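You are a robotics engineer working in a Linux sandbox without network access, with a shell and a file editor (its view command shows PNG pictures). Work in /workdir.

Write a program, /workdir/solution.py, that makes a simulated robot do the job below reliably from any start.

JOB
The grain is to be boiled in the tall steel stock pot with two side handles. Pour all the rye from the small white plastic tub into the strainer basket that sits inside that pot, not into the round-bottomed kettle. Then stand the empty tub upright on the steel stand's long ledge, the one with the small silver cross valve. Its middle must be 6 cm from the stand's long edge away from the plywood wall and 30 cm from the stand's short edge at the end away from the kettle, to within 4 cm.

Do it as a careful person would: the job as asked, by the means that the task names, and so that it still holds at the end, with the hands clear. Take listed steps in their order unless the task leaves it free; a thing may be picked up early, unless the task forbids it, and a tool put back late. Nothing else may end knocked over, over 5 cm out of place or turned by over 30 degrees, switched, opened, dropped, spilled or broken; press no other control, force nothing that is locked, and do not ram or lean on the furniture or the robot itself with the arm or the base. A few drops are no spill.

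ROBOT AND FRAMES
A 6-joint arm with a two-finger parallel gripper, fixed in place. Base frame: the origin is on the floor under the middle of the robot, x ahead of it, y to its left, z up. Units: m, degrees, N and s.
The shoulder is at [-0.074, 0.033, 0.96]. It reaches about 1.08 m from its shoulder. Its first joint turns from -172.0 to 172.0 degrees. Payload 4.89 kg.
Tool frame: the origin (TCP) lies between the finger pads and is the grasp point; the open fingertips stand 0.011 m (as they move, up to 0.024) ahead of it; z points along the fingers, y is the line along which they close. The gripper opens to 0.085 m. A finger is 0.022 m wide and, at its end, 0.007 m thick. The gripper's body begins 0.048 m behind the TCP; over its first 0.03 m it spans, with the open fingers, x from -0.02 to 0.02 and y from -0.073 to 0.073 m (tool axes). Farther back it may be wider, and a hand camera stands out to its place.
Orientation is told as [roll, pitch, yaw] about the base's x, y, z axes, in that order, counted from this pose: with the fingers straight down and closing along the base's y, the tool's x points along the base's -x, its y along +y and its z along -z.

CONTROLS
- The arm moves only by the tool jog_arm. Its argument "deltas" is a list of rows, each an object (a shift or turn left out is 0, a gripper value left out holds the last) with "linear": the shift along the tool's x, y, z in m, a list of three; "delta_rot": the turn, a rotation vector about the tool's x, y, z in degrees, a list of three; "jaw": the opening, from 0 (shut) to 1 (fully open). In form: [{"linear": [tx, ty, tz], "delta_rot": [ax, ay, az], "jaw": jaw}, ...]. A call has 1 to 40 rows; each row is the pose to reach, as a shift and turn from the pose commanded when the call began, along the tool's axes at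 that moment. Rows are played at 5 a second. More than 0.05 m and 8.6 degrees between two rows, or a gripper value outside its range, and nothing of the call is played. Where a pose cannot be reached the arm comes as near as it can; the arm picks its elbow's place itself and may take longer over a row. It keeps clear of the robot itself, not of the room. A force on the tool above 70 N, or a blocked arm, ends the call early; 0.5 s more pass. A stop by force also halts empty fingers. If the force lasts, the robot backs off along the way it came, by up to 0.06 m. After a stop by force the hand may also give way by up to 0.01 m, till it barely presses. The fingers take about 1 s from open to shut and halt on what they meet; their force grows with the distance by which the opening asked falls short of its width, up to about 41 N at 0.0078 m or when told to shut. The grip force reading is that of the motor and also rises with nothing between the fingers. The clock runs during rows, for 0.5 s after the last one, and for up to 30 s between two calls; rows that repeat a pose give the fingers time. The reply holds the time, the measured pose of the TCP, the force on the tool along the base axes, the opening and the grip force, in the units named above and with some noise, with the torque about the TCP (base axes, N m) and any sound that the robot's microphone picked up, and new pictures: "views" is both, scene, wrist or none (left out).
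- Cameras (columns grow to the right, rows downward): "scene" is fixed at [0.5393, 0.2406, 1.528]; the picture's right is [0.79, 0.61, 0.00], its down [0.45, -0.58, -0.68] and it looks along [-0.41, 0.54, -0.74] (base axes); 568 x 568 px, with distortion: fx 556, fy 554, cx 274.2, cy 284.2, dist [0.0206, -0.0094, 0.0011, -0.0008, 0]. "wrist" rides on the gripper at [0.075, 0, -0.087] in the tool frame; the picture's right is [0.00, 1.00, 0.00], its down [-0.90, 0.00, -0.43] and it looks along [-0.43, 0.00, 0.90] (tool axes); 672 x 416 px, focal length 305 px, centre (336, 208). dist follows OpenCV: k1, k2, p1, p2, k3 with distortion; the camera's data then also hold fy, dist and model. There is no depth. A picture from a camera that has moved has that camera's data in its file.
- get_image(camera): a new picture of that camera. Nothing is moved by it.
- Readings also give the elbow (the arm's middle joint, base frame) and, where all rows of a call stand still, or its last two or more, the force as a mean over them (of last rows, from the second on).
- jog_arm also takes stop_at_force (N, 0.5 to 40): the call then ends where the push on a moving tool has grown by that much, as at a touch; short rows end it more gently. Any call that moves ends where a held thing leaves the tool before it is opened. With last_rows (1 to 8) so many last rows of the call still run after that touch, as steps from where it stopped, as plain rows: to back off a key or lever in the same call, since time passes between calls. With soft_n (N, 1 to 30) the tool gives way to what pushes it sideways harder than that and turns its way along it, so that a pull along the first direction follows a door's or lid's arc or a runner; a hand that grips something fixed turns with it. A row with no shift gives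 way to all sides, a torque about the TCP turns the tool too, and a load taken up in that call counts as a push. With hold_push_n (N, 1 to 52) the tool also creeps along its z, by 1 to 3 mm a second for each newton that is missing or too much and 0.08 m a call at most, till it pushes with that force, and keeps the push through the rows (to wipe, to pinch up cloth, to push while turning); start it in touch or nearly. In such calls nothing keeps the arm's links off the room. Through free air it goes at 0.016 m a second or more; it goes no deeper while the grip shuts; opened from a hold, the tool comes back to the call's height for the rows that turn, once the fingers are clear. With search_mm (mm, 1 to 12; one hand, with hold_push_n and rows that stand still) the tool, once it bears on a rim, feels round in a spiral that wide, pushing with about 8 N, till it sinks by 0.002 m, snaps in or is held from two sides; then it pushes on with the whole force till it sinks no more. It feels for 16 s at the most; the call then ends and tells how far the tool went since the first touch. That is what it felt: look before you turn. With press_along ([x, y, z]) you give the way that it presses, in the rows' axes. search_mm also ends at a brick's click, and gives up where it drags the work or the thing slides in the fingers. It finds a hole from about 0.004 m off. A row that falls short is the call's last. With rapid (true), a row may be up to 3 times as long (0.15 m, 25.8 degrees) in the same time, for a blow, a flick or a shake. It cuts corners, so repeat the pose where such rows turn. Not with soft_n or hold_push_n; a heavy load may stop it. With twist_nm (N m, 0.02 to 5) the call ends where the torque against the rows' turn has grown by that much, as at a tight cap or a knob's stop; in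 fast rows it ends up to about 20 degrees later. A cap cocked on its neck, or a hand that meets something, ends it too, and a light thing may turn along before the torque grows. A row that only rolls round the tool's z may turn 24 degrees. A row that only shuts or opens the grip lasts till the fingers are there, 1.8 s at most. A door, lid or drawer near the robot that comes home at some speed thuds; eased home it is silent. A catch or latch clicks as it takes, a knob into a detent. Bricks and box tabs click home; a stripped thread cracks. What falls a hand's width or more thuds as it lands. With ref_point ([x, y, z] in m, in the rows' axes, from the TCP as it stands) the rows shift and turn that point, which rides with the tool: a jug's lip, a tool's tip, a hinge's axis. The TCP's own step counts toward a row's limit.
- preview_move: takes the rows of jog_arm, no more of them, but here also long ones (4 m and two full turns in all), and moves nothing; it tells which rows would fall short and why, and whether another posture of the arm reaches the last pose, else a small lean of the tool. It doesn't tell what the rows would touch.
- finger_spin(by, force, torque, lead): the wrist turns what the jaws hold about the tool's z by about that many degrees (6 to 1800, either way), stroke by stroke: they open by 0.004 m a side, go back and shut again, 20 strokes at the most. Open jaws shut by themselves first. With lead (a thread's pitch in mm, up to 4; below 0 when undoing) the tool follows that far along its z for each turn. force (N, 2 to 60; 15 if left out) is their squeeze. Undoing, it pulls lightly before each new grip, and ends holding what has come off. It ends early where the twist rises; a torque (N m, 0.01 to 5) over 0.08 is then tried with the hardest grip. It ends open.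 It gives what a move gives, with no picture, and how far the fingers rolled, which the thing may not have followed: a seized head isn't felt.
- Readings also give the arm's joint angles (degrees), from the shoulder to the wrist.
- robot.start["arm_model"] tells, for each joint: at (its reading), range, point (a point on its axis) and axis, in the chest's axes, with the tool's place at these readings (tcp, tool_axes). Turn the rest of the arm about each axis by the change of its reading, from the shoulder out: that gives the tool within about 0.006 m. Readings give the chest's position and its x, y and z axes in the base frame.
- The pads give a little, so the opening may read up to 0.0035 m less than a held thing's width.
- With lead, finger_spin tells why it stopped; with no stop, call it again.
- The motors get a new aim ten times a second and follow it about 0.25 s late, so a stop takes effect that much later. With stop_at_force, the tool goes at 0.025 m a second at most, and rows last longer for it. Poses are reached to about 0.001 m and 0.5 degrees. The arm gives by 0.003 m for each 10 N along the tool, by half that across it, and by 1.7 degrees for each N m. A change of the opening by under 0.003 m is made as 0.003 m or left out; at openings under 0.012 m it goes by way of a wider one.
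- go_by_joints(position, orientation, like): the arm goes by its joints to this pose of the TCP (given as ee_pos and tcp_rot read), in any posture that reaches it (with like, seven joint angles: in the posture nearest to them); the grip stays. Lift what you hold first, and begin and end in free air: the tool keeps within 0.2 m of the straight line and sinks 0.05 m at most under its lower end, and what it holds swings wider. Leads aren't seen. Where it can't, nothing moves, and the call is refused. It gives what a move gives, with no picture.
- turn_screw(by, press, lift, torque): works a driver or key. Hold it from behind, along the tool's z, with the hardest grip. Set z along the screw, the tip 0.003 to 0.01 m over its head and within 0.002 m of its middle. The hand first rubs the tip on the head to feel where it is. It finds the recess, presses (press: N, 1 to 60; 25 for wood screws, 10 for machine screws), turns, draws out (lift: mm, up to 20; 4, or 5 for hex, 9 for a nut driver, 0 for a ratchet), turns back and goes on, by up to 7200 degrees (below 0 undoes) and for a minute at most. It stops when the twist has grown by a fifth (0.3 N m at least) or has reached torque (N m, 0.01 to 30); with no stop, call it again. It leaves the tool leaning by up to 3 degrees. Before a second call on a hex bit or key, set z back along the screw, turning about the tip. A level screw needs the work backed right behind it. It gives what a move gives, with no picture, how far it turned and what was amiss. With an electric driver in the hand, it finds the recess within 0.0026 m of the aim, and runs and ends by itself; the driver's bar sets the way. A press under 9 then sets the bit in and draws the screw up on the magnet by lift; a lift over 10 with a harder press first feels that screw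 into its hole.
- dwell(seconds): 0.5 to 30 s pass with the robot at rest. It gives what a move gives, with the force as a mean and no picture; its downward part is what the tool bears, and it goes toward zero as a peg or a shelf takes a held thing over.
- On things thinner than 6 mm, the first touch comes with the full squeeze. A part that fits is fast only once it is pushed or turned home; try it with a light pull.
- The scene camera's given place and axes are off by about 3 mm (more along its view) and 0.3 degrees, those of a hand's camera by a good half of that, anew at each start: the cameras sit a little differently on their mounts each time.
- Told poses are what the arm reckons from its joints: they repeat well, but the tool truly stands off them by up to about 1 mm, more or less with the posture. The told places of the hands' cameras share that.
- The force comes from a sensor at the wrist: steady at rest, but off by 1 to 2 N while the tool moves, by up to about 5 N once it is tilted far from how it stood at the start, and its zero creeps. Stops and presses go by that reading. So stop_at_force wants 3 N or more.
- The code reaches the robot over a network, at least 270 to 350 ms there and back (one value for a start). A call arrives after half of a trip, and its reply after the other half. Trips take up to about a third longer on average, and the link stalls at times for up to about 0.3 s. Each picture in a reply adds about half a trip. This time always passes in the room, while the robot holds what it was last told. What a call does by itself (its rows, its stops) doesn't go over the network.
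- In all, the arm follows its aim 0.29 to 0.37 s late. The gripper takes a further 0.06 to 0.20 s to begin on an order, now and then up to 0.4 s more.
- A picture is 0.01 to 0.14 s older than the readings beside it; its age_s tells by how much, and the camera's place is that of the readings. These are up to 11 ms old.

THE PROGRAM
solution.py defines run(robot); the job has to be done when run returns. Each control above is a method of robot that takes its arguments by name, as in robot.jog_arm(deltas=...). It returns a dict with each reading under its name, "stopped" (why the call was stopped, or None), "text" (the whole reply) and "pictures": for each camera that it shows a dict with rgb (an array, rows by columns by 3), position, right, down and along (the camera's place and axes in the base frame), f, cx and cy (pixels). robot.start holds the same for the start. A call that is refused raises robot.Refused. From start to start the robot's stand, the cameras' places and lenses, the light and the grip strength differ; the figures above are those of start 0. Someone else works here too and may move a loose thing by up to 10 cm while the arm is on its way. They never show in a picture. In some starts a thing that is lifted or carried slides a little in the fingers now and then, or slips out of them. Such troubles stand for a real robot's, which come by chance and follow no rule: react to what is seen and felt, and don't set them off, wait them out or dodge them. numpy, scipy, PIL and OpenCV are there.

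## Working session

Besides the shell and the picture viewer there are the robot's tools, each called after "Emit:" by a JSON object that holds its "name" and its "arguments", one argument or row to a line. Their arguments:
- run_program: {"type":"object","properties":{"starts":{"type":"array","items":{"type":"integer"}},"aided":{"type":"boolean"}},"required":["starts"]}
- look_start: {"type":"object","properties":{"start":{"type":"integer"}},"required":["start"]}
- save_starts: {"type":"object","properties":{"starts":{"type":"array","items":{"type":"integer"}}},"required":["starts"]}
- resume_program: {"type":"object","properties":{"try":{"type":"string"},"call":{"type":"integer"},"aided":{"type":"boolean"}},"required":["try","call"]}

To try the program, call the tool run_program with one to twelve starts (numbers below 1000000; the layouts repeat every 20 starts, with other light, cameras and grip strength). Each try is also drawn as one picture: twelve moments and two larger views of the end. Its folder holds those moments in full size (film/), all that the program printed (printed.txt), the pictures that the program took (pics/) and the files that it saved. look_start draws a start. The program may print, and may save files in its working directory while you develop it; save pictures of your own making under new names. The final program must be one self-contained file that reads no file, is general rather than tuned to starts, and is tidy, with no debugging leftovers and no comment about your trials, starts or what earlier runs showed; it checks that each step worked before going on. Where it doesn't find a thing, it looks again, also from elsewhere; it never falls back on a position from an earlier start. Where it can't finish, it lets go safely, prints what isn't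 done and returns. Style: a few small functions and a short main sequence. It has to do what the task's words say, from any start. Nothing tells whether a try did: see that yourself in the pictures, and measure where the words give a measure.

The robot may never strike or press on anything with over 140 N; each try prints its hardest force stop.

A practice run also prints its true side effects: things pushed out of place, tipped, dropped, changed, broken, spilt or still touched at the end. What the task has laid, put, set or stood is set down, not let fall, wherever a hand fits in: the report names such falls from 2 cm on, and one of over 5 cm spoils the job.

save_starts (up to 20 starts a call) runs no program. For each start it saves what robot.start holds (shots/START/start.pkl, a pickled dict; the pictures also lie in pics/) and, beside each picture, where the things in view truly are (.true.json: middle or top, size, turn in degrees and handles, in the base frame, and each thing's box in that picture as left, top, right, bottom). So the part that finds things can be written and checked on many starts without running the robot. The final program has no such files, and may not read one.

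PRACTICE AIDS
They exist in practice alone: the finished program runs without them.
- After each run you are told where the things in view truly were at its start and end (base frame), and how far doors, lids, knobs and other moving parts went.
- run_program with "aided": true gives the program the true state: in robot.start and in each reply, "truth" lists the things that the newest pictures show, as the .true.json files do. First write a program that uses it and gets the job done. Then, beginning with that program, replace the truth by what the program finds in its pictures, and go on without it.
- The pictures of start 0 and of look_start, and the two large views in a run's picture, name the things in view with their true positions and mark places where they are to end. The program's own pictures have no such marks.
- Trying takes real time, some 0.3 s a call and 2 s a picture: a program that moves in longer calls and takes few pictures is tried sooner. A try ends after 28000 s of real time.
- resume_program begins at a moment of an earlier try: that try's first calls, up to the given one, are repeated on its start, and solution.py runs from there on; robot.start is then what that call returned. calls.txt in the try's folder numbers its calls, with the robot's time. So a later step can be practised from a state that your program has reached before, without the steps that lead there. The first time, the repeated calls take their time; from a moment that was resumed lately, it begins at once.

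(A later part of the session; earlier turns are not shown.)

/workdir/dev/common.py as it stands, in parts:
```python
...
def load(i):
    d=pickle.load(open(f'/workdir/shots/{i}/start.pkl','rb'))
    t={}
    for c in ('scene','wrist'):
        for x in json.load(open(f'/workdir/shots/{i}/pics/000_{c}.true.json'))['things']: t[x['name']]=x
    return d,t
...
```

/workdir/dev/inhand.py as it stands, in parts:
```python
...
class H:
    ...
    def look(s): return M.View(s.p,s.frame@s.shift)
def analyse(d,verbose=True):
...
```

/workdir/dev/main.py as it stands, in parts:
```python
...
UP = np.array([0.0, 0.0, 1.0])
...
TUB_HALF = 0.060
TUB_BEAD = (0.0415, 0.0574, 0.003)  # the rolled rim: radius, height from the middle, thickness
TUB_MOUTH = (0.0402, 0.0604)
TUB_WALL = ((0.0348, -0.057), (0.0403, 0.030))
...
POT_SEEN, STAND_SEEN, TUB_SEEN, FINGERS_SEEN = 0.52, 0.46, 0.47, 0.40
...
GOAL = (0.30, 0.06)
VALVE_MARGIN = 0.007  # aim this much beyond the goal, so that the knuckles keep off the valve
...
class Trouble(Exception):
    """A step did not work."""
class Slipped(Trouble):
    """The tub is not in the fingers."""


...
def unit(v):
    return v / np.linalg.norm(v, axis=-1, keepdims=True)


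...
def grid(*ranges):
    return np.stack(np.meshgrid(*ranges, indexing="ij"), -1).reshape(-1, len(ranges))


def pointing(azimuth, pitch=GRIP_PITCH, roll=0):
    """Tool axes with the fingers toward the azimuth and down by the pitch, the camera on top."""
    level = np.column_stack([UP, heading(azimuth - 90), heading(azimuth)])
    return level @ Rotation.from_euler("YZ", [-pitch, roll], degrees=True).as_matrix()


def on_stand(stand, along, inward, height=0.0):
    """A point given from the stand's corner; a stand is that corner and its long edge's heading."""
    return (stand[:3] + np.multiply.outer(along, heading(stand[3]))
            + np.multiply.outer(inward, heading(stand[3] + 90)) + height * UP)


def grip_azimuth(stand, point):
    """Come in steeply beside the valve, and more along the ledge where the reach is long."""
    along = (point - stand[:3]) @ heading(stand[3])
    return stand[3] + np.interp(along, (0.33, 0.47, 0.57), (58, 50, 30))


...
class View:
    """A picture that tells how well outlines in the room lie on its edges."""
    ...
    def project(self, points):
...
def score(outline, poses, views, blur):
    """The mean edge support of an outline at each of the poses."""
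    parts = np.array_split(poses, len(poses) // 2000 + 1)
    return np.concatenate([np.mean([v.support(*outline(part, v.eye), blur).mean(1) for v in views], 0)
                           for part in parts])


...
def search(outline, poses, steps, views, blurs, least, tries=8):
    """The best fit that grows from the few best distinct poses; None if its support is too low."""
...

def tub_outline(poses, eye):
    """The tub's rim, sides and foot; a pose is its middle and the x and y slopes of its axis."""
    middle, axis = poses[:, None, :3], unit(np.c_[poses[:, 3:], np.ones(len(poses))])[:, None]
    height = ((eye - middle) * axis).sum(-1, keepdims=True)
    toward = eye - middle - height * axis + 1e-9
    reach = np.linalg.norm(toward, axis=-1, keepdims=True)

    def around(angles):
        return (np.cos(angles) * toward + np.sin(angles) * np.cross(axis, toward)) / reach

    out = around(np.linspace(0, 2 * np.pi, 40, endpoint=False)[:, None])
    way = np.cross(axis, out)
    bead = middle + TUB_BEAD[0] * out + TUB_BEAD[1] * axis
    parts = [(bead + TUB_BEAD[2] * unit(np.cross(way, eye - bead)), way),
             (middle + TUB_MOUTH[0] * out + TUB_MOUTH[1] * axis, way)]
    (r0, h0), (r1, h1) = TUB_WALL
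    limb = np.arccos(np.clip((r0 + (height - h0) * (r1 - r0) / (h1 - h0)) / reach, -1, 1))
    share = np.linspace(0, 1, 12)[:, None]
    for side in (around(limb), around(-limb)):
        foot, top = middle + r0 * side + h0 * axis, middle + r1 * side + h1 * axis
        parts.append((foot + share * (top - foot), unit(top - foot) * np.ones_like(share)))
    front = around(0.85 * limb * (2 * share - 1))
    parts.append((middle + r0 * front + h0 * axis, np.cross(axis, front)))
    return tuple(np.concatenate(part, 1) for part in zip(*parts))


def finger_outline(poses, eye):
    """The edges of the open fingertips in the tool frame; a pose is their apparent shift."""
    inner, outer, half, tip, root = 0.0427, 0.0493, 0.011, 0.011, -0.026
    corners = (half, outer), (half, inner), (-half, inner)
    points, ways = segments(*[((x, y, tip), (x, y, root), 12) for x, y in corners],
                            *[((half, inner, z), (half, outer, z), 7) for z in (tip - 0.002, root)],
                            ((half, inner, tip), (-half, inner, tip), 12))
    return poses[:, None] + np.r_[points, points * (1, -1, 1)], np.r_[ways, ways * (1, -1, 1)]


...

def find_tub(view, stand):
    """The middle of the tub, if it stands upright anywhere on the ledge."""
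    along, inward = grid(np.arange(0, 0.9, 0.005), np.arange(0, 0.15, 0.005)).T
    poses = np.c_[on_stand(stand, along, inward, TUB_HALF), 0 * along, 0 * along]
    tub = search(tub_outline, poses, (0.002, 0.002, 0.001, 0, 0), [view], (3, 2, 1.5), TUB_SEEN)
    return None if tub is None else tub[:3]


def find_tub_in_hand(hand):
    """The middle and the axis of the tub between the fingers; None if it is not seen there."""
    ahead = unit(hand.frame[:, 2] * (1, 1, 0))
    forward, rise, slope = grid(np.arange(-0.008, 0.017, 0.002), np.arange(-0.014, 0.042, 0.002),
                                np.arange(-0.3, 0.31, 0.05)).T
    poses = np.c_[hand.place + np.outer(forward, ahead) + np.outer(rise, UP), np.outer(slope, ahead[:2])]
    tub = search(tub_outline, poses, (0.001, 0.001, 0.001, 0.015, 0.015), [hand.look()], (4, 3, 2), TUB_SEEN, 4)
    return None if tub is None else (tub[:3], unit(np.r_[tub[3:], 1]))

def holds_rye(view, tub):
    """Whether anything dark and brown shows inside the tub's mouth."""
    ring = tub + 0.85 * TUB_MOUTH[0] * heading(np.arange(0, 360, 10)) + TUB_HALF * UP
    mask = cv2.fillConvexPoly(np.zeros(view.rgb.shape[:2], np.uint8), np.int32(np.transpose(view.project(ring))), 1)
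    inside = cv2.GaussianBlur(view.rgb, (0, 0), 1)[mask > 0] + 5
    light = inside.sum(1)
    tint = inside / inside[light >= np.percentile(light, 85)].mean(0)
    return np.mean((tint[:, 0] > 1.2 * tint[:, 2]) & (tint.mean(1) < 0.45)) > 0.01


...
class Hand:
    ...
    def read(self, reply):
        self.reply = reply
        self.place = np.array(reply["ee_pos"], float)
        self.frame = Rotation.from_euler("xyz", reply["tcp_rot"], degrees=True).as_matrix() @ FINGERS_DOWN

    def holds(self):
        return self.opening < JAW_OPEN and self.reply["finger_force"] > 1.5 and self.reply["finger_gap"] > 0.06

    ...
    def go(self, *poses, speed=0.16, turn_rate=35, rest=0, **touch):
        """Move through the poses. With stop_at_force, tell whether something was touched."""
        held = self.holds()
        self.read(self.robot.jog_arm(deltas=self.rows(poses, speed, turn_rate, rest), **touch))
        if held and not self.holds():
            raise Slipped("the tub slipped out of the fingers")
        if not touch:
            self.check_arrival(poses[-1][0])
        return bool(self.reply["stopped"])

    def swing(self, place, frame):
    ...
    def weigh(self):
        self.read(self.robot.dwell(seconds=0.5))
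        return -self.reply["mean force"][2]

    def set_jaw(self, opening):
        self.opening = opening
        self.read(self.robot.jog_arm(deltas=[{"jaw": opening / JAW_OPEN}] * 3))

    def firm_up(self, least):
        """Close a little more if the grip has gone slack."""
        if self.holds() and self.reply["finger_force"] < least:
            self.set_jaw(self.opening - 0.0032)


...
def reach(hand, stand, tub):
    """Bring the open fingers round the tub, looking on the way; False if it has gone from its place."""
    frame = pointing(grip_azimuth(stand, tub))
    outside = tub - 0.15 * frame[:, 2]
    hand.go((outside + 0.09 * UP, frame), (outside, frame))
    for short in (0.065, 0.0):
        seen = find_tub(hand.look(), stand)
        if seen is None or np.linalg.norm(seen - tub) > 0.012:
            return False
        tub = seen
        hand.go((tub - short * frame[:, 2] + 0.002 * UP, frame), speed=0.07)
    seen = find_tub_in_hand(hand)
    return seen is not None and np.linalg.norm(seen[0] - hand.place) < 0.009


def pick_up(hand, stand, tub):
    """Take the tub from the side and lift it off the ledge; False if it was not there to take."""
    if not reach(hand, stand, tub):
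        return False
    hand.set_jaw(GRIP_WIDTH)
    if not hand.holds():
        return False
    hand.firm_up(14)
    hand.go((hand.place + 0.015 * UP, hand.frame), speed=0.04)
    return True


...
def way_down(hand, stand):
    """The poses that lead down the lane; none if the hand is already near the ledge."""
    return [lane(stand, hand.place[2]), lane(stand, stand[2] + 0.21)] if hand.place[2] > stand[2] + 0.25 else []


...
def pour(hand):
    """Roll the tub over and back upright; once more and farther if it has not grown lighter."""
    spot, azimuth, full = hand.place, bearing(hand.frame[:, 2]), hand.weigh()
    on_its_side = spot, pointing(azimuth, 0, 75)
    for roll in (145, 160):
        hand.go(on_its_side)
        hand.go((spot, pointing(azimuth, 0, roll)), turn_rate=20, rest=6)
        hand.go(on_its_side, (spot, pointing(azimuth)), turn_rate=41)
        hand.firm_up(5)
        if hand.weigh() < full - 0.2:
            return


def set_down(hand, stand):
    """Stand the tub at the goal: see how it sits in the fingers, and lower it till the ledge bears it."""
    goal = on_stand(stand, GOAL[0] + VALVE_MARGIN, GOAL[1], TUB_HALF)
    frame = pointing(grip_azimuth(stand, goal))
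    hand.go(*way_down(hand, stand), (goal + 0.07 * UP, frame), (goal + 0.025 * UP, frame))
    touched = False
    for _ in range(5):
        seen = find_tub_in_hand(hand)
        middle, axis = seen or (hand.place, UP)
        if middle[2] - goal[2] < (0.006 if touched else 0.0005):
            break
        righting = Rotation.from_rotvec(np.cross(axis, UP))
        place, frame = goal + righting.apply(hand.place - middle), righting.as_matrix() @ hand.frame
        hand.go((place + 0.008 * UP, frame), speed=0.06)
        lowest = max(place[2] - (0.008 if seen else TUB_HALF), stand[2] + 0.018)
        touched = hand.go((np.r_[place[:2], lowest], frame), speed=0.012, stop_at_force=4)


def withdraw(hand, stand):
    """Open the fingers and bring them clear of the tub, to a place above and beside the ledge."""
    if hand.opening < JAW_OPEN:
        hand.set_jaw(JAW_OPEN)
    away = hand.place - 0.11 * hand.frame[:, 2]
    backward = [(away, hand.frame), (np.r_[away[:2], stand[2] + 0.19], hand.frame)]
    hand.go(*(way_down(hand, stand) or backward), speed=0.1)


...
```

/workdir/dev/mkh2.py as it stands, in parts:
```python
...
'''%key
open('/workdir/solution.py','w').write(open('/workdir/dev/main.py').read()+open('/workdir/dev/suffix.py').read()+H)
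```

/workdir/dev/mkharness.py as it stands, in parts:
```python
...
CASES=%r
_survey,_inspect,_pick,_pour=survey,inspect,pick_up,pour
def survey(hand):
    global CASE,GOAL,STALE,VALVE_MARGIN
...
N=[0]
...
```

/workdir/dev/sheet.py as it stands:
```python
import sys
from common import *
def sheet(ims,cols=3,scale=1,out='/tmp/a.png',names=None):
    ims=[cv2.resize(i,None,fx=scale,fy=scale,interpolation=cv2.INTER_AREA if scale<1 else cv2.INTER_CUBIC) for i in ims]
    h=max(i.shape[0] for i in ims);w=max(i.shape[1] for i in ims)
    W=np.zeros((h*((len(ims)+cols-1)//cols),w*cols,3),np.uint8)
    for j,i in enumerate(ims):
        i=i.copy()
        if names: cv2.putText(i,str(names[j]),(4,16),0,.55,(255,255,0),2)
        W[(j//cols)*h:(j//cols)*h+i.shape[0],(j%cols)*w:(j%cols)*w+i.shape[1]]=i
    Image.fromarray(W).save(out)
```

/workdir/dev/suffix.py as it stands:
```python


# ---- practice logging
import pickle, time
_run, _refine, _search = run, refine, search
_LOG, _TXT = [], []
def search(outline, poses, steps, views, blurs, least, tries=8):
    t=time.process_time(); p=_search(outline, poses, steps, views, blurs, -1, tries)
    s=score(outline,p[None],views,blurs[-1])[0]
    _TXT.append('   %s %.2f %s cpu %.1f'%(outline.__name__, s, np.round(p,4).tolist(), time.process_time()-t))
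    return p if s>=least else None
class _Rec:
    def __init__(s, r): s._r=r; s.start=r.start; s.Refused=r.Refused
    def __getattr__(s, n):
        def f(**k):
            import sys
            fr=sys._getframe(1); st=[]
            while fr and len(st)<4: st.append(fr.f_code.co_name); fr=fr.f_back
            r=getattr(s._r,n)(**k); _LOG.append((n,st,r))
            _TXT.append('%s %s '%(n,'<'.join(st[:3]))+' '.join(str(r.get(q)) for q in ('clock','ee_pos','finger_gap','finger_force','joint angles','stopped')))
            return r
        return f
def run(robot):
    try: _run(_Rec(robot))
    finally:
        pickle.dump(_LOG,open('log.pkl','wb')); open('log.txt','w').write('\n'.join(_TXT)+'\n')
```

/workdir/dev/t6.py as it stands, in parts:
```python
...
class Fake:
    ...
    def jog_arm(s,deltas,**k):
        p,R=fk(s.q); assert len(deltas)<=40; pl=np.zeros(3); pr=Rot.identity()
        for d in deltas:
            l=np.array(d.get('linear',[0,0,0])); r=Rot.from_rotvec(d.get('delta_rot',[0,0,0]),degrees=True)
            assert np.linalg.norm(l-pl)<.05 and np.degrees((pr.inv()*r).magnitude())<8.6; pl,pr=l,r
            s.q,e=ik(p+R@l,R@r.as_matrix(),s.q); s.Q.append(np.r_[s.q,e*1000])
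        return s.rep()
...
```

View /tmp/a.png

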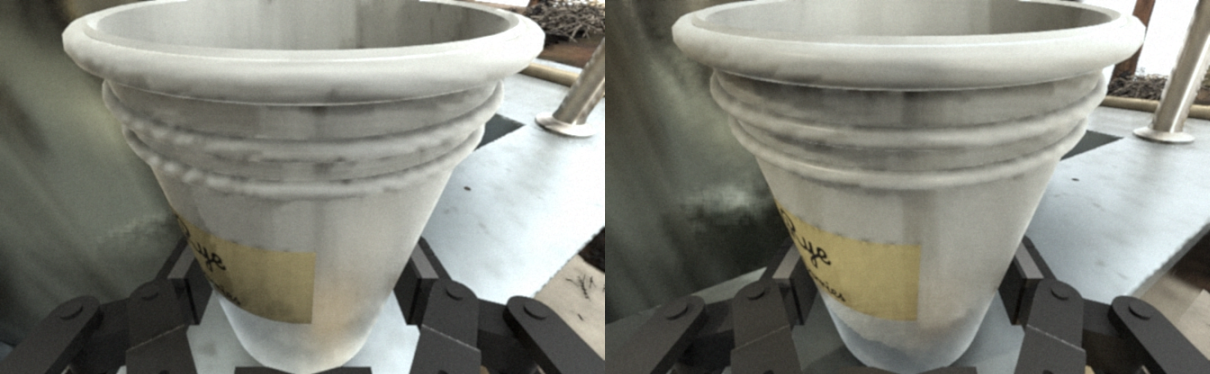

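```bash
cd /workdir && python - <<'E'
import sys; sys.path.insert(0,'/workdir/dev')
from inhand import *
out=analyse('/workdir/runs/014_start207',False)
ims=[]
for h,m,ax,s in out[1:]:
    v=h.look(); ahead=M.unit(h.frame[:,2]*(1,1,0)); res=[]
    for slope in np.arange(-.35,.31,.05):
        f,r=M.grid(np.arange(-.008,.02,.001),np.arange(-.01,.045,.001)).T
        P=np.c_[h.place+np.outer(f,ahead)+np.outer(r,M.UP),np.outer(slope+0*f,ahead[:2])]
        sc=M.score(M.tub_outline,P,[v],2); k=sc.argmax(); res.append((sc[k],slope,f[k],r[k],P[k]))
    print(' | '.join('%.2f: %.2f f%.0f r%.0f'%(b,a,c*1e3,d*1e3) for a,b,c,d,_ in res))
    want=0 if len(ims)==0 else -.25
    for P in (np.r_[m,ax[:2]/ax[2]],min(res,key=lambda r:abs(r[1]-want))[4]):
        im=v.rgb.astype(np.uint8).copy(); x,y=v.project(M.tub_outline(P[None],v.eye)[0][0])
        for a,b in zip(x,y): cv2.circle(im,(int(a),int(b)),2,(255,0,0),-1)
        ims.append(im)
sheet(ims,cols=2,scale=.9)
E
```

```text
-0.35: 0.28 f19 r-4 | -0.30: 0.13 f16 r-1 | -0.25: 0.16 f18 r-10 | -0.20: 0.26 f3 r-7 | -0.15: 0.21 f3 r-5 | -0.10: 0.23 f9 r-10 | -0.05: 0.30 f10 r-7 | -0.00: 0.32 f5 r23 | 0.05: 0.40 f6 r24 | 0.10: 0.36 f9 r24 | 0.15: 0.35 f8 r10 | 0.20: 0.41 f16 r10 | 0.25: 0.41 f18 r11 | 0.30: 0.41 f19 r9
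-0.35: 0.27 f10 r-6 | -0.30: 0.30 f12 r-8 | -0.25: 0.33 f11 r-7 | -0.20: 0.39 f4 r14 | -0.15: 0.38 f4 r11 | -0.10: 0.37 f9 r13 | -0.05: 0.44 f10 r19 | -0.00: 0.41 f10 r1 | 0.05: 0.46 f18 r2 | 0.10: 0.52 f19 r2 | 0.15: 0.50 f19 r2 | 0.20: 0.50 f17 r5 | 0.25: 0.42 f5 r8 | 0.30: 0.41 f2 r-9
```

View /tmp/a.png

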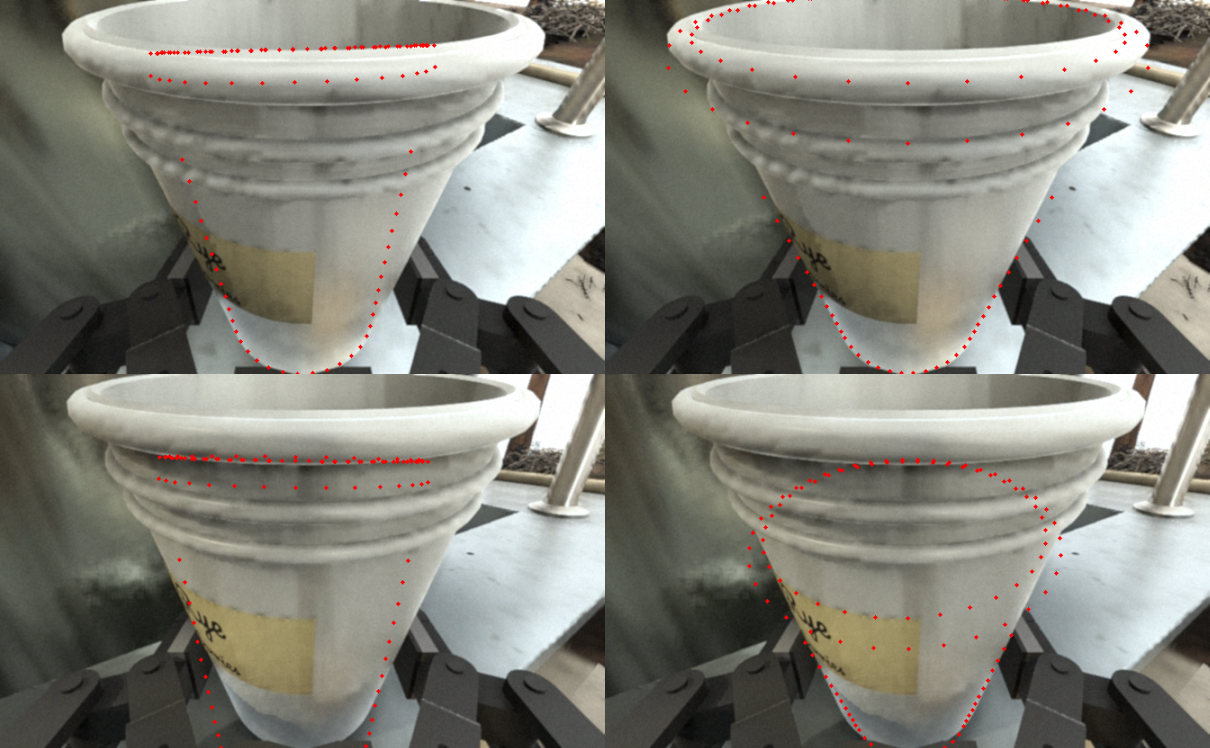

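```bash
cd /workdir && cp dev/main.py dev/main_v3.py && python - <<'E'
s=open('dev/main.py').read()
i=s.index('def tub_outline('); j=s.index('def finger_outline(')
s=s[:i]+'''def tub_outline(poses, eye):
    """The upright tub's rim, sides and foot; a pose is its middle."""
    middle = poses[:, None]
    toward, height = (eye - middle) * (1, 1, 0) + 1e-9, (eye - middle)[..., 2:]
    distance = np.linalg.norm(toward, axis=-1, keepdims=True)

    def around(angles):
        return (np.cos(angles) * toward + np.sin(angles) * np.cross(UP, toward)) / distance

    out = around(np.linspace(0, 2 * np.pi, 40, endpoint=False)[:, None])
    way = np.cross(UP, out)
    bead = middle + TUB_BEAD[0] * out + TUB_BEAD[1] * UP
    parts = [(bead + TUB_BEAD[2] * unit(np.cross(way, eye - bead)), way),
             (middle + TUB_MOUTH[0] * out + TUB_MOUTH[1] * UP, way)]
    (r0, h0), (r1, h1) = TUB_WALL
    limb = np.arccos(np.clip((r0 + (height - h0) * (r1 - r0) / (h1 - h0)) / distance, -1, 1))
    share = np.linspace(0, 1, 12)[:, None]
    for side in (around(limb), around(-limb)):
        foot, top = middle + r0 * side + h0 * UP, middle + r1 * side + h1 * UP
        parts.append((foot + share * (top - foot), unit(top - foot) * np.ones_like(share)))
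    front = around(0.85 * limb * (2 * share - 1))
    parts.append((middle + r0 * front + h0 * UP, np.cross(UP, front)))
    return tuple(np.concatenate(part, 1) for part in zip(*parts))


'''+s[j:]
i=s.index('def find_tub(view'); j=s.index('def holds_rye(')
s=s[:i]+'''def find_tub(view, stand):
    """The middle of the tub, if it stands upright anywhere on the ledge."""
    along, inward = grid(np.arange(0, 0.9, 0.005), np.arange(0, 0.15, 0.005)).T
    return search(tub_outline, on_stand(stand, along, inward, TUB_HALF), (0.002, 0.002, 0.001),
                  [view], (3, 2, 1.5), TUB_SEEN)


def tub_is_at(view, place):
    """Whether the tub, seen from close by, stands within a few millimetres of the place."""
    nearby = place + grid(*[np.arange(-0.004, 0.0041, 0.001)] * 3)
    tub = search(tub_outline, nearby, (0.0007,) * 3, [view], (4, 3, 2), TUB_SEEN, 2)
    return tub is not None and np.linalg.norm(tub - place) < 0.008


'''+s[j:]
s=s.replace('''    seen = find_tub_in_hand(hand)
    return seen is not None and np.linalg.norm(seen[0] - hand.place) < 0.009
''','''    return tub_is_at(hand.look(), tub)
''')
i=s.index('def set_down('); j=s.index('def withdraw(')
s=s[:i]+'''def set_down(hand, stand):
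    """Lower the tub at the goal till the ledge bears it, however it may have slid in the fingers."""
    goal = on_stand(stand, GOAL[0] + VALVE_MARGIN, GOAL[1], TUB_HALF)
    frame = pointing(grip_azimuth(stand, goal))
    hand.go(*way_down(hand, stand), (goal + 0.07 * UP, frame), (goal + 0.015 * UP, frame))
    for _ in range(5):
        height = hand.place[2]
        hand.go((goal - 0.042 * UP, frame), speed=0.012, stop_at_force=4)
        if height - hand.place[2] < 0.004:
            return
    raise Trouble("the tub found no footing on the ledge")


'''+s[j:]
s=s.replace('''        """Move through the poses. With stop_at_force, tell whether something was touched."""
''','''        """Move through the poses; only with stop_at_force may the move end short of the last."""
''').replace('''        return bool(self.reply["stopped"])
''','')
open('dev/main.py','w').write(s)
E
cat > dev/t10.py <<'E'
import sys,glob,pickle,numpy as np
sys.path.insert(0,'/workdir/dev')
import main as M
arr=lambda l:np.array(eval(l[l.index('['):l.index(']')+1]))
fr=lambda r:M.Rotation.from_euler('xyz',r['tcp_rot'],degrees=True).as_matrix()@M.FINGERS_DOWN
R=[]
def fit(view,place):
    t=M.search(M.tub_outline,place+M.grid(*[np.arange(-0.004, 0.0041, 0.001)]*3),(0.0007,)*3,[view],(4,3,2),-1,2)
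    return M.score(M.tub_outline,t[None],[view],2)[0],1e3*np.linalg.norm(t-place)
for d in sorted(glob.glob('/workdir/runs/008_start*')+glob.glob('/workdir/runs/01[02]_start*')):
    log=pickle.load(open(d+'/log.pkl','rb')); L=open(d+'/log.txt').read().splitlines()
    sh=[arr(l) for l in L if 'finger_outline' in l][0]; T=[arr(l)[:3] for l in L if 'tub_outline' in l]
    k=[j for j,(n,st,r) in enumerate(log) if n=='get_image' and 'reach' in st[:3]]
    V=[(M.View(log[j][2]['pictures']['wrist'],fr(log[j-1][2])@sh),np.array(log[j-1][2]['ee_pos'])) for j in k]
    R.append([*fit(V[2][0],T[3]),fit(V[0][0],V[0][1])[0],fit(V[1][0],V[1][1])[0],fit(V[2][0],T[3]+[.015,0,0])[0],fit(V[2][0],T[3]+[0,.02,0])[0]])
R=np.array(R); print('true, mm, false x4'); print(R.min(0).round(2)); print(R.mean(0).round(2)); print(R.max(0).round(2))
E
python dev/t10.py
```

```text
true, mm, false x4
[0.57 0.   0.12 0.17 0.19 0.29]
[0.64 0.68 0.19 0.23 0.54 0.42]
[0.69 1.19 0.27 0.34 0.69 0.48]
```

```bash
cd /workdir && python - <<'E'
s=open('dev/main.py').read()
s=s.replace('''        if held and not self.holds():
            raise Slipped("the tub slipped out of the fingers")
''','''        if held:
            self.firm_up(5)
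''')
s=s.replace('''        """Close a little more if the grip has gone slack."""
        if self.holds() and self.reply["finger_force"] < least:
            self.set_jaw(self.opening - 0.0032)
''','''        """Close a little more if the grip has gone slack, and make sure that the tub is still in it."""
        if self.reply["finger_force"] < least:
            self.set_jaw(self.opening - 0.0032)
        if not self.holds():
            raise Slipped("the tub is not in the fingers")
''')
s=s.replace('''        hand.firm_up(5)
        if hand.weigh()''','''        if hand.weigh()''')
s=s.replace('''    if not hand.holds():
        return False
    hand.firm_up(14)
''','''    hand.firm_up(14)
''')
s=s.replace('''    """The tub is not in the fingers."""
''','''    """The fingers have missed or lost the tub."""
''')
open('dev/main.py','w').write(s)
E
cat dev/main.py dev/suffix.py > solution.py; python -c "import ast;ast.parse(open('solution.py').read())"; grep -n "firm_up\|holds()" dev/main.py
```

```text
306:        held = self.holds()
309:            self.firm_up(5)
332:    def firm_up(self, least):
336:        if not self.holds():
417:    hand.firm_up(14)
440:    hand.firm_up(12)
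480:        if hand.holds():
```

Emit:
{"name": "run_program", "arguments": {
  "starts": [207,46,116,48,20,7,51,13]
}}

```text
start 207: the program ran to its end; ended at 77 s after 31 calls; force stops 0; side effects: none; picture: runs/015_start207/film.png
truly, at the start (base frame, m): rye tub middle [0.457, 0.702, 0.512], turned -45.0 degrees; big strainer basket middle [0.091, 0.747, 0.552], turned -45.0 degrees
truly, at the end (base frame, m): rye tub middle [0.346, 0.588, 0.512], turned -27.0 degrees; big strainer basket middle [0.091, 0.747, 0.552], turned -45.0 degrees; kettle stand ledge top [0.457, 0.702, 0.452], turned -45.0 degrees; small cross valve middle [0.251, 0.49, 0.508], turned to 0.0 degrees (shut 0.0, open 180.0)
truly, parts that move: small cross valve turns from 0 (shut) to 180 (open) degrees: 0 at the start, 0 to 0 on the way, 0 at the end; red steam valve turns from 0 (shut) to 180 (open) degrees: 0 at the start, 0 to 0 on the way, 0 at the end; basket bail turns from 0 (shut) to 180 (open) degrees: -0 at the start, -0 to -0 on the way, -0 at the end
Done: the rye is poured and the empty tub stands at its place.

start 46: the program ran to its end; ended at 80 s after 31 calls; force stops 0; side effects: none; picture: runs/015_start46/film.png
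truly, at the start (base frame, m): rye tub middle [0.387, 0.773, 0.512], turned -45.0 degrees; big strainer basket middle [0.021, 0.818, 0.552], turned -45.0 degrees
truly, at the end (base frame, m): rye tub middle [0.275, 0.657, 0.512], turned -26.0 degrees; big strainer basket middle [0.021, 0.818, 0.552], turned -45.0 degrees; kettle stand ledge top [0.387, 0.773, 0.452], turned -45.0 degrees; small cross valve middle [0.18, 0.561, 0.508], turned to 0.0 degrees (shut 0.0, open 180.0)
truly, parts that move: small cross valve turns from 0 (shut) to 180 (open) degrees: 0 at the start, 0 to 0 on the way, 0 at the end; red steam valve turns from 0 (shut) to 180 (open) degrees: 0 at the start, 0 to 0 on the way, 0 at the end; basket bail turns from 0 (shut) to 180 (open) degrees: -0 at the start, -0 to -0 on the way, -0 at the end
Done: the rye is poured and the empty tub stands at its place.

start 116: the program ran to its end; ended at 77 s after 31 calls; force stops 0; side effects: none; picture: runs/015_start116/film.png
truly, at the start (base frame, m): rye tub middle [0.422, 0.738, 0.512], turned -45.0 degrees; big strainer basket middle [0.056, 0.783, 0.552], turned -45.0 degrees
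truly, at the end (base frame, m): rye tub middle [0.312, 0.622, 0.512], turned -34.0 degrees; big strainer basket middle [0.056, 0.783, 0.552], turned -45.0 degrees; kettle stand ledge top [0.422, 0.738, 0.452], turned -45.0 degrees; small cross valve middle [0.215, 0.525, 0.508], turned to 0.0 degrees (shut 0.0, open 180.0)
truly, parts that move: small cross valve turns from 0 (shut) to 180 (open) degrees: 0 at the start, 0 to 0 on the way, 0 at the end; red steam valve turns from 0 (shut) to 180 (open) degrees: 0 at the start, 0 to 0 on the way, 0 at the end; basket bail turns from 0 (shut) to 180 (open) degrees: -0 at the start, -0 to -0 on the way, -0 at the end
Done: the rye is poured and the empty tub stands at its place.

start 48: the program ran to its end; ended at 78 s after 31 calls; force stops 0; side effects: none; picture: runs/015_start48/film.png
truly, at the start (base frame, m): rye tub middle [0.422, 0.738, 0.512], turned -45.0 degrees; big strainer basket middle [0.056, 0.783, 0.552], turned -45.0 degrees; basket bail middle [-0.045, 0.801, 0.733], turned to -0.0 degrees (shut 0.0, open 180.0)
truly, at the end (base frame, m): rye tub middle [0.312, 0.623, 0.512], turned -26.0 degrees; big strainer basket middle [0.056, 0.783, 0.552], turned -45.0 degrees; kettle stand ledge top [0.422, 0.738, 0.452], turned -45.0 degrees; small cross valve middle [0.215, 0.525, 0.508], turned to 0.0 degrees (shut 0.0, open 180.0)
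truly, parts that move: basket bail turns from 0 (shut) to 180 (open) degrees: -0 at the start, -0 to -0 on the way, -0 at the end; small cross valve turns from 0 (shut) to 180 (open) degrees: 0 at the start, 0 to 0 on the way, 0 at the end; red steam valve turns from 0 (shut) to 180 (open) degrees: 0 at the start, 0 to 0 on the way, 0 at the end
Done: the rye is poured and the empty tub stands at its place.

start 20: the program ran to its end; ended at 79 s after 31 calls; force stops 0; side effects: none; picture: runs/015_start20/film.png
truly, at the start (base frame, m): rye tub middle [0.386, 0.773, 0.512], turned -45.0 degrees; big strainer basket middle [0.02, 0.818, 0.552], turned -45.0 degrees
truly, at the end (base frame, m): rye tub middle [0.276, 0.661, 0.512], turned -26.0 degrees; big strainer basket middle [0.02, 0.818, 0.552], turned -45.0 degrees; kettle stand ledge top [0.386, 0.773, 0.452], turned -45.0 degrees; small cross valve middle [0.18, 0.561, 0.508], turned to 0.0 degrees (shut 0.0, open 180.0)
truly, parts that move: small cross valve turns from 0 (shut) to 180 (open) degrees: 0 at the start, 0 to 0 on the way, 0 at the end; red steam valve turns from 0 (shut) to 180 (open) degrees: 0 at the start, 0 to 0 on the way, 0 at the end; basket bail turns from 0 (shut) to 180 (open) degrees: -0 at the start, -0 to -0 on the way, -0 at the end
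Done: the rye is poured and the empty tub stands at its place.

start 7: the program ran to its end; ended at 79 s after 31 calls; force stops 0; side effects: none; picture: runs/015_start7/film.png
truly, at the start (base frame, m): rye tub middle [0.457, 0.702, 0.512], turned -45.0 degrees; big strainer basket middle [0.091, 0.747, 0.552], turned -45.0 degrees
truly, at the end (base frame, m): rye tub middle [0.346, 0.588, 0.512], turned -26.0 degrees; big strainer basket middle [0.091, 0.747, 0.552], turned -45.0 degrees; kettle stand ledge top [0.457, 0.702, 0.452], turned -45.0 degrees; small cross valve middle [0.251, 0.49, 0.508], turned to 0.0 degrees (shut 0.0, open 180.0)
truly, parts that move: small cross valve turns from 0 (shut) to 180 (open) degrees: 0 at the start, 0 to 0 on the way, 0 at the end; red steam valve turns from 0 (shut) to 180 (open) degrees: 0 at the start, 0 to 0 on the way, 0 at the end; basket bail turns from 0 (shut) to 180 (open) degrees: -0 at the start, -0 to -0 on the way, -0 at the end
Done: the rye is poured and the empty tub stands at its place.

start 51: the program ran to its end; ended at 78 s after 31 calls; force stops 0; side effects: none; picture: runs/015_start51/film.png
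truly, at the start (base frame, m): rye tub middle [0.422, 0.738, 0.512], turned -45.0 degrees; big strainer basket middle [0.056, 0.783, 0.552], turned -45.0 degrees
truly, at the end (base frame, m): rye tub middle [0.31, 0.625, 0.512], turned -26.0 degrees; big strainer basket middle [0.056, 0.783, 0.552], turned -45.0 degrees; kettle stand ledge top [0.422, 0.738, 0.452], turned -45.0 degrees; small cross valve middle [0.216, 0.525, 0.508], turned to 0.0 degrees (shut 0.0, open 180.0)
truly, parts that move: small cross valve turns from 0 (shut) to 180 (open) degrees: 0 at the start, 0 to 0 on the way, 0 at the end; red steam valve turns from 0 (shut) to 180 (open) degrees: 0 at the start, 0 to 0 on the way, 0 at the end; basket bail turns from 0 (shut) to 180 (open) degrees: -0 at the start, -0 to -0 on the way, -0 at the end
Done: the rye is poured and the empty tub stands at its place.

start 13: the program ran to its end; ended at 78 s after 31 calls; force stops 0; side effects: none; picture: runs/015_start13/film.png
truly, at the start (base frame, m): rye tub middle [0.457, 0.702, 0.512], turned -45.0 degrees; big strainer basket middle [0.091, 0.747, 0.552], turned -45.0 degrees
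truly, at the end (base frame, m): rye tub middle [0.342, 0.586, 0.512], turned -26.0 degrees; big strainer basket middle [0.091, 0.747, 0.552], turned -45.0 degrees; kettle stand ledge top [0.457, 0.702, 0.452], turned -45.0 degrees; small cross valve middle [0.251, 0.49, 0.508], turned to 0.0 degrees (shut 0.0, open 180.0)
truly, parts that move: small cross valve turns from 0 (shut) to 180 (open) degrees: 0 at the start, 0 to 0 on the way, 0 at the end; red steam valve turns from 0 (shut) to 180 (open) degrees: 0 at the start, 0 to 0 on the way, 0 at the end; basket bail turns from 0 (shut) to 180 (open) degrees: -0 at the start, -0 to -0 on the way, -0 at the end
Done: the rye is poured and the empty tub stands at its place.
```

```bash
cd /workdir && python - <<'E'
import pickle,glob
for d in sorted(glob.glob('/workdir/runs/015_start*')):
    log=pickle.load(open(d+'/log.pkl','rb'))
    print(d[-3:],' '.join('%.0f/%.0f'%(r['finger_gap']*1e4-700,r['finger_force']) for n,st,r in log if n=='jog_arm' and r['finger_gap']<0.084),'|',
      ' '.join('%.4f%s(%.1f)'%(r['ee_pos'][2],'*' if r['stopped'] else '',r['ft_force'][2]) for n,st,r in log if n=='jog_arm' and ('set_down' in st or st[:2]==['set_jaw','withdraw'])))
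print([r for n,st,r in log if n=='jog_arm' and 'set_down' in st][-1]['stopped'])
E
```

```text
116 60/23 60/23 56/24 56/24 60/23 60/23 60/23 60/23 60/23 | 0.5249(-1.1) 0.5153*(-1.4) 0.5151*(-0.6) 0.5152(-1.3)
t13 63/23 63/23 61/22 61/22 61/22 61/21 51/14 49/14 49/14 | 0.5243(-1.6) 0.5113*(-1.8) 0.5112*(-1.1) 0.5112(-1.5)
t20 64/24 64/23 59/23 56/22 56/20 56/21 45/13 45/13 45/13 | 0.5284(-0.9) 0.5079*(-0.9) 0.5077*(-0.7) 0.5078(0.0)
207 68/17 64/18 64/15 64/15 64/15 64/15 48/12 48/12 48/13 | 0.5251(1.3) 0.5119*(1.4) 0.5118*(1.9) 0.5118(1.8)
t46 64/20 64/20 57/19 59/19 57/13 57/12 47/12 47/12 47/11 | 0.5272(-0.8) 0.5103*(-0.8) 0.5099*(-0.5) 0.5099(-1.0)
t48 67/17 67/17 67/17 67/17 63/15 63/15 49/12 45/10 45/10 | 0.5286(-3.8) 0.5058*(-4.1) 0.5057*(-3.2) 0.5057(-4.0)
t51 67/20 67/20 64/18 64/19 64/18 64/18 48/12 48/13 48/12 | 0.5277(-5.4) 0.5098*(-4.8) 0.5098*(-4.7) 0.5098(-5.0)
rt7 57/29 57/30 57/20 57/21 57/20 57/20 41/16 41/16 41/16 | 0.5290(-2.4) 0.5085*(-2.5) 0.5082*(-1.8) 0.5082(-2.1)
stopped in row 4: the force on the tool changed by as much as was asked; the commanded pose now lies on the row's line, as far along as the tool got
```

```bash
cd /workdir && python - <<'E'
s=open('dev/mkharness.py').read()
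s=s.replace('survey,inspect,pick_up,pour','survey,inspect,pick_up,pour\n_carry,_reach=carry_to_basket,reach')
i=s.index('N=[0]'); j=s.index("'''%key")
s=s[:i]+'''N=[0,0,0]
def carry_to_basket(hand,stand,pot):
    N[0]+=1
    if CASE[0]=='slip' and N[0]==1:
        hand.robot.jog_arm(deltas=[{'jaw':1.0}]*2); hand.robot.jog_arm(deltas=[{'linear':[0,0,-.04]},{'linear':[0,0,-.07]},{'linear':[0,0,-.07],'jaw':.82}])
        hand.read(hand.robot.dwell(seconds=.5)); hand.firm_up(5)
    _carry(hand,stand,pot)
def pour(hand):
    if CASE[0]=='trouble':
        go=hand.go; k=[0]
        def g(*a,**kw):
            k[0]+=1
            if k[0]==CASE[1]: raise Trouble('staged')
            return go(*a,**kw)
        hand.go=g
    if CASE[0]=='short' and N[0]==1: return
    _pour(hand)
'''+s[j:]
open('dev/mkharness.py','w').write(s)
E
python dev/mkharness.py "{0:('moved',.556,.063,0),1:('moved',.37,.08,0),4:('slip',),6:('trouble',3),9:('short',)}"
```

```text
(no output)
```

Emit:
{"name": "run_program", "arguments": {
  "starts": [0,1,4,6,9],
  "aided": true
}}

```text
start 0: the program ran to its end; ended at 128 s after 53 calls; force stops 0; side effects: none; picture: runs/016_start0/film.png
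truly, at the start (base frame, m): rye tub middle [0.387, 0.773, 0.512], turned -45.0 degrees; big strainer basket middle [0.021, 0.818, 0.552], turned -45.0 degrees
truly, at the end (base frame, m): rye tub middle [0.276, 0.658, 0.512], turned -38.0 degrees; big strainer basket middle [0.021, 0.818, 0.552], turned -45.0 degrees; kettle stand ledge top [0.387, 0.773, 0.452], turned -45.0 degrees; small cross valve middle [0.18, 0.561, 0.508], turned to 0.0 degrees (shut 0.0, open 180.0)
truly, parts that move: small cross valve turns from 0 (shut) to 180 (open) degrees: 0 at the start, 0 to 0 on the way, 0 at the end; red steam valve turns from 0 (shut) to 180 (open) degrees: 0 at the start, 0 to 0 on the way, 0 at the end; tilting steam kettle turns from 0 (shut) to 95 (open) degrees: 0 at the start, 0 to 0 on the way, 0 at the end; basket bail turns from 0 (shut) to 180 (open) degrees: -0 at the start, -0 to -0 on the way, -0 at the end
('moved', 0.556, 0.063, 0)
Done: the rye is poured and the empty tub stands at its place.

start 1: the program ran to its end; ended at 126 s after 53 calls; force stops 0; side effects: none; picture: runs/016_start1/film.png
truly, at the start (base frame, m): rye tub middle [0.457, 0.702, 0.512], turned -45.0 degrees; big strainer basket middle [0.091, 0.747, 0.552], turned -45.0 degrees
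truly, at the end (base frame, m): rye tub middle [0.347, 0.588, 0.512], turned -38.0 degrees; big strainer basket middle [0.091, 0.747, 0.552], turned -45.0 degrees; kettle stand ledge top [0.457, 0.702, 0.452], turned -45.0 degrees; small cross valve middle [0.251, 0.49, 0.508], turned to 0.0 degrees (shut 0.0, open 180.0)
truly, parts that move: small cross valve turns from 0 (shut) to 180 (open) degrees: 0 at the start, 0 to 0 on the way, 0 at the end; red steam valve turns from 0 (shut) to 180 (open) degrees: 0 at the start, 0 to 0 on the way, 0 at the end; basket bail turns from 0 (shut) to 180 (open) degrees: -0 at the start, -0 to -0 on the way, -0 at the end
('moved', 0.37, 0.08, 0)
Done: the rye is poured and the empty tub stands at its place.

start 4: the program ran to its end; ended at 106 s after 47 calls; force stops 0; side effects: none; picture: runs/016_start4/film.png
truly, at the start (base frame, m): rye tub middle [0.457, 0.702, 0.512], turned -45.0 degrees; big strainer basket middle [0.091, 0.747, 0.552], turned -45.0 degrees
truly, at the end (base frame, m): rye tub middle [0.346, 0.588, 0.512], turned -37.0 degrees; big strainer basket middle [0.091, 0.747, 0.552], turned -45.0 degrees; kettle stand ledge top [0.457, 0.702, 0.452], turned -45.0 degrees; small cross valve middle [0.251, 0.49, 0.508], turned to 0.0 degrees (shut 0.0, open 180.0)
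truly, parts that move: small cross valve turns from 0 (shut) to 180 (open) degrees: 0 at the start, 0 to 0 on the way, 0 at the end; red steam valve turns from 0 (shut) to 180 (open) degrees: 0 at the start, 0 to 0 on the way, 0 at the end; basket bail turns from 0 (shut) to 180 (open) degrees: -0 at the start, -0 to -0 on the way, -0 at the end
('slip',)
Looking for the tub again: the tub is not in the fingers.
Done: the rye is poured and the empty tub stands at its place.

start 6: the program ran to its end; ended at 70 s after 27 calls; force stops 0; side effects: none; picture: runs/016_start6/film.png
truly, at the start (base frame, m): rye tub middle [0.386, 0.773, 0.512], turned -45.0 degrees; big strainer basket middle [0.02, 0.818, 0.552], turned -45.0 degrees; kettle stand ledge top [0.386, 0.773, 0.452], turned -45.0 degrees
truly, at the end (base frame, m): rye tub middle [0.274, 0.658, 0.512], turned -37.0 degrees; big strainer basket middle [0.02, 0.818, 0.552], turned -45.0 degrees; kettle stand ledge top [0.386, 0.773, 0.452], turned -45.0 degrees; small cross valve middle [0.18, 0.561, 0.508], turned to 0.0 degrees (shut 0.0, open 180.0); big stock pot middle [0.02, 0.818, 0.564], turned -12.0 degrees
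truly, parts that move: small cross valve turns from 0 (shut) to 180 (open) degrees: 0 at the start, 0 to 0 on the way, 0 at the end; red steam valve turns from 0 (shut) to 180 (open) degrees: 0 at the start, 0 to 0 on the way, 0 at the end; basket bail turns from 0 (shut) to 180 (open) degrees: -0 at the start, -0 to -0 on the way, -0 at the end
('trouble', 3)
Not done: pour the rye into the basket and stand the empty tub at its place; staged.

start 9: the program ran to its end; ended at 119 s after 48 calls; force stops 0; side effects: none; picture: runs/016_start9/film.png
truly, at the start (base frame, m): rye tub middle [0.387, 0.773, 0.512], turned -45.0 degrees; big strainer basket middle [0.021, 0.818, 0.552], turned -45.0 degrees
truly, at the end (base frame, m): rye tub middle [0.275, 0.657, 0.512], turned -37.0 degrees; big strainer basket middle [0.021, 0.818, 0.552], turned -45.0 degrees; kettle stand ledge top [0.387, 0.773, 0.452], turned -45.0 degrees; small cross valve middle [0.18, 0.561, 0.508], turned to 0.0 degrees (shut 0.0, open 180.0)
truly, parts that move: small cross valve turns from 0 (shut) to 180 (open) degrees: 0 at the start, 0 to 0 on the way, 0 at the end; basket bail turns from 0 (shut) to 180 (open) degrees: -0 at the start, -0 to -0 on the way, -0 at the end
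('short',)
Done: the rye is poured and the empty tub stands at its place.
```

```bash
cd /workdir && cp dev/main.py solution.py && python -B -c "import solution" && md5sum solution.py && awk 'length>120' solution.py; sed -n '/^def reach/,/^def withdraw/p' solution.py
```

```text
2f52632c047326a1f86ec89b817d1475  solution.py
def reach(hand, stand, tub):
    """Bring the open fingers round the tub, looking on the way; False if it has gone from its place."""
    frame = pointing(grip_azimuth(stand, tub))
    outside = tub - 0.15 * frame[:, 2]
    hand.go((outside + 0.09 * UP, frame), (outside, frame))
    for short in (0.065, 0.0):
        seen = find_tub(hand.look(), stand)
        if seen is None or np.linalg.norm(seen - tub) > 0.012:
            return False
        tub = seen
        hand.go((tub - short * frame[:, 2] + 0.002 * UP, frame), speed=0.07)
    return tub_is_at(hand.look(), tub)


def pick_up(hand, stand, tub):
    """Take the tub from the side and lift it off the ledge; False if it was not there to take."""
    if not reach(hand, stand, tub):
        return False
    hand.set_jaw(GRIP_WIDTH)
    hand.firm_up(14)
    hand.go((hand.place + 0.015 * UP, hand.frame), speed=0.04)
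    return True


def lane(stand, height):
    return np.r_[on_stand(stand, *LANE)[:2], height], pointing(stand[3] + 50)


def way_down(hand, stand):
    """The poses that lead down the lane; none if the hand is already near the ledge."""
    return [lane(stand, hand.place[2]), lane(stand, stand[2] + 0.21)] if hand.place[2] > stand[2] + 0.25 else []


def carry_to_basket(hand, stand, pot):
    """Bring the tub up the lane to where its mouth will tip over the middle of the basket."""
    moved = find_pot(View(hand.robot.get_image(camera="scene")["pictures"]["scene"]), pot, 0.13)
    if moved is not None and np.linalg.norm(moved - pot) > 0.025:
        pot = moved
    azimuth = bearing(pot) + 8
    spot = pot + 0.04 * heading(azimuth + 90) + POUR_HEIGHT * UP
    hand.go((hand.place + 0.06 * UP, hand.frame), lane(stand, stand[2] + 0.21), lane(stand, spot[2]),
            (spot, pointing(azimuth)))
    hand.firm_up(12)


def pour(hand):
    """Roll the tub over and back upright; once more and farther if it has not grown lighter."""
    spot, azimuth, full = hand.place, bearing(hand.frame[:, 2]), hand.weigh()
    on_its_side = spot, pointing(azimuth, 0, 75)
    for roll in (145, 160):
        hand.go(on_its_side)
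        hand.go((spot, pointing(azimuth, 0, roll)), turn_rate=20, rest=6)
        hand.go(on_its_side, (spot, pointing(azimuth)), turn_rate=41)
        if hand.weigh() < full - 0.2:
            return


def set_down(hand, stand):
    """Lower the tub at the goal till the ledge bears it, however it may have slid in the fingers."""
    goal = on_stand(stand, GOAL[0] + VALVE_MARGIN, GOAL[1], TUB_HALF)
    frame = pointing(grip_azimuth(stand, goal))
    hand.go(*way_down(hand, stand), (goal + 0.07 * UP, frame), (goal + 0.015 * UP, frame))
    for _ in range(5):
        height = hand.place[2]
        hand.go((goal - 0.042 * UP, frame), speed=0.012, stop_at_force=4)
        if height - hand.place[2] < 0.004:
            return
    raise Trouble("the tub found no footing on the ledge")


def withdraw(hand, stand):
```

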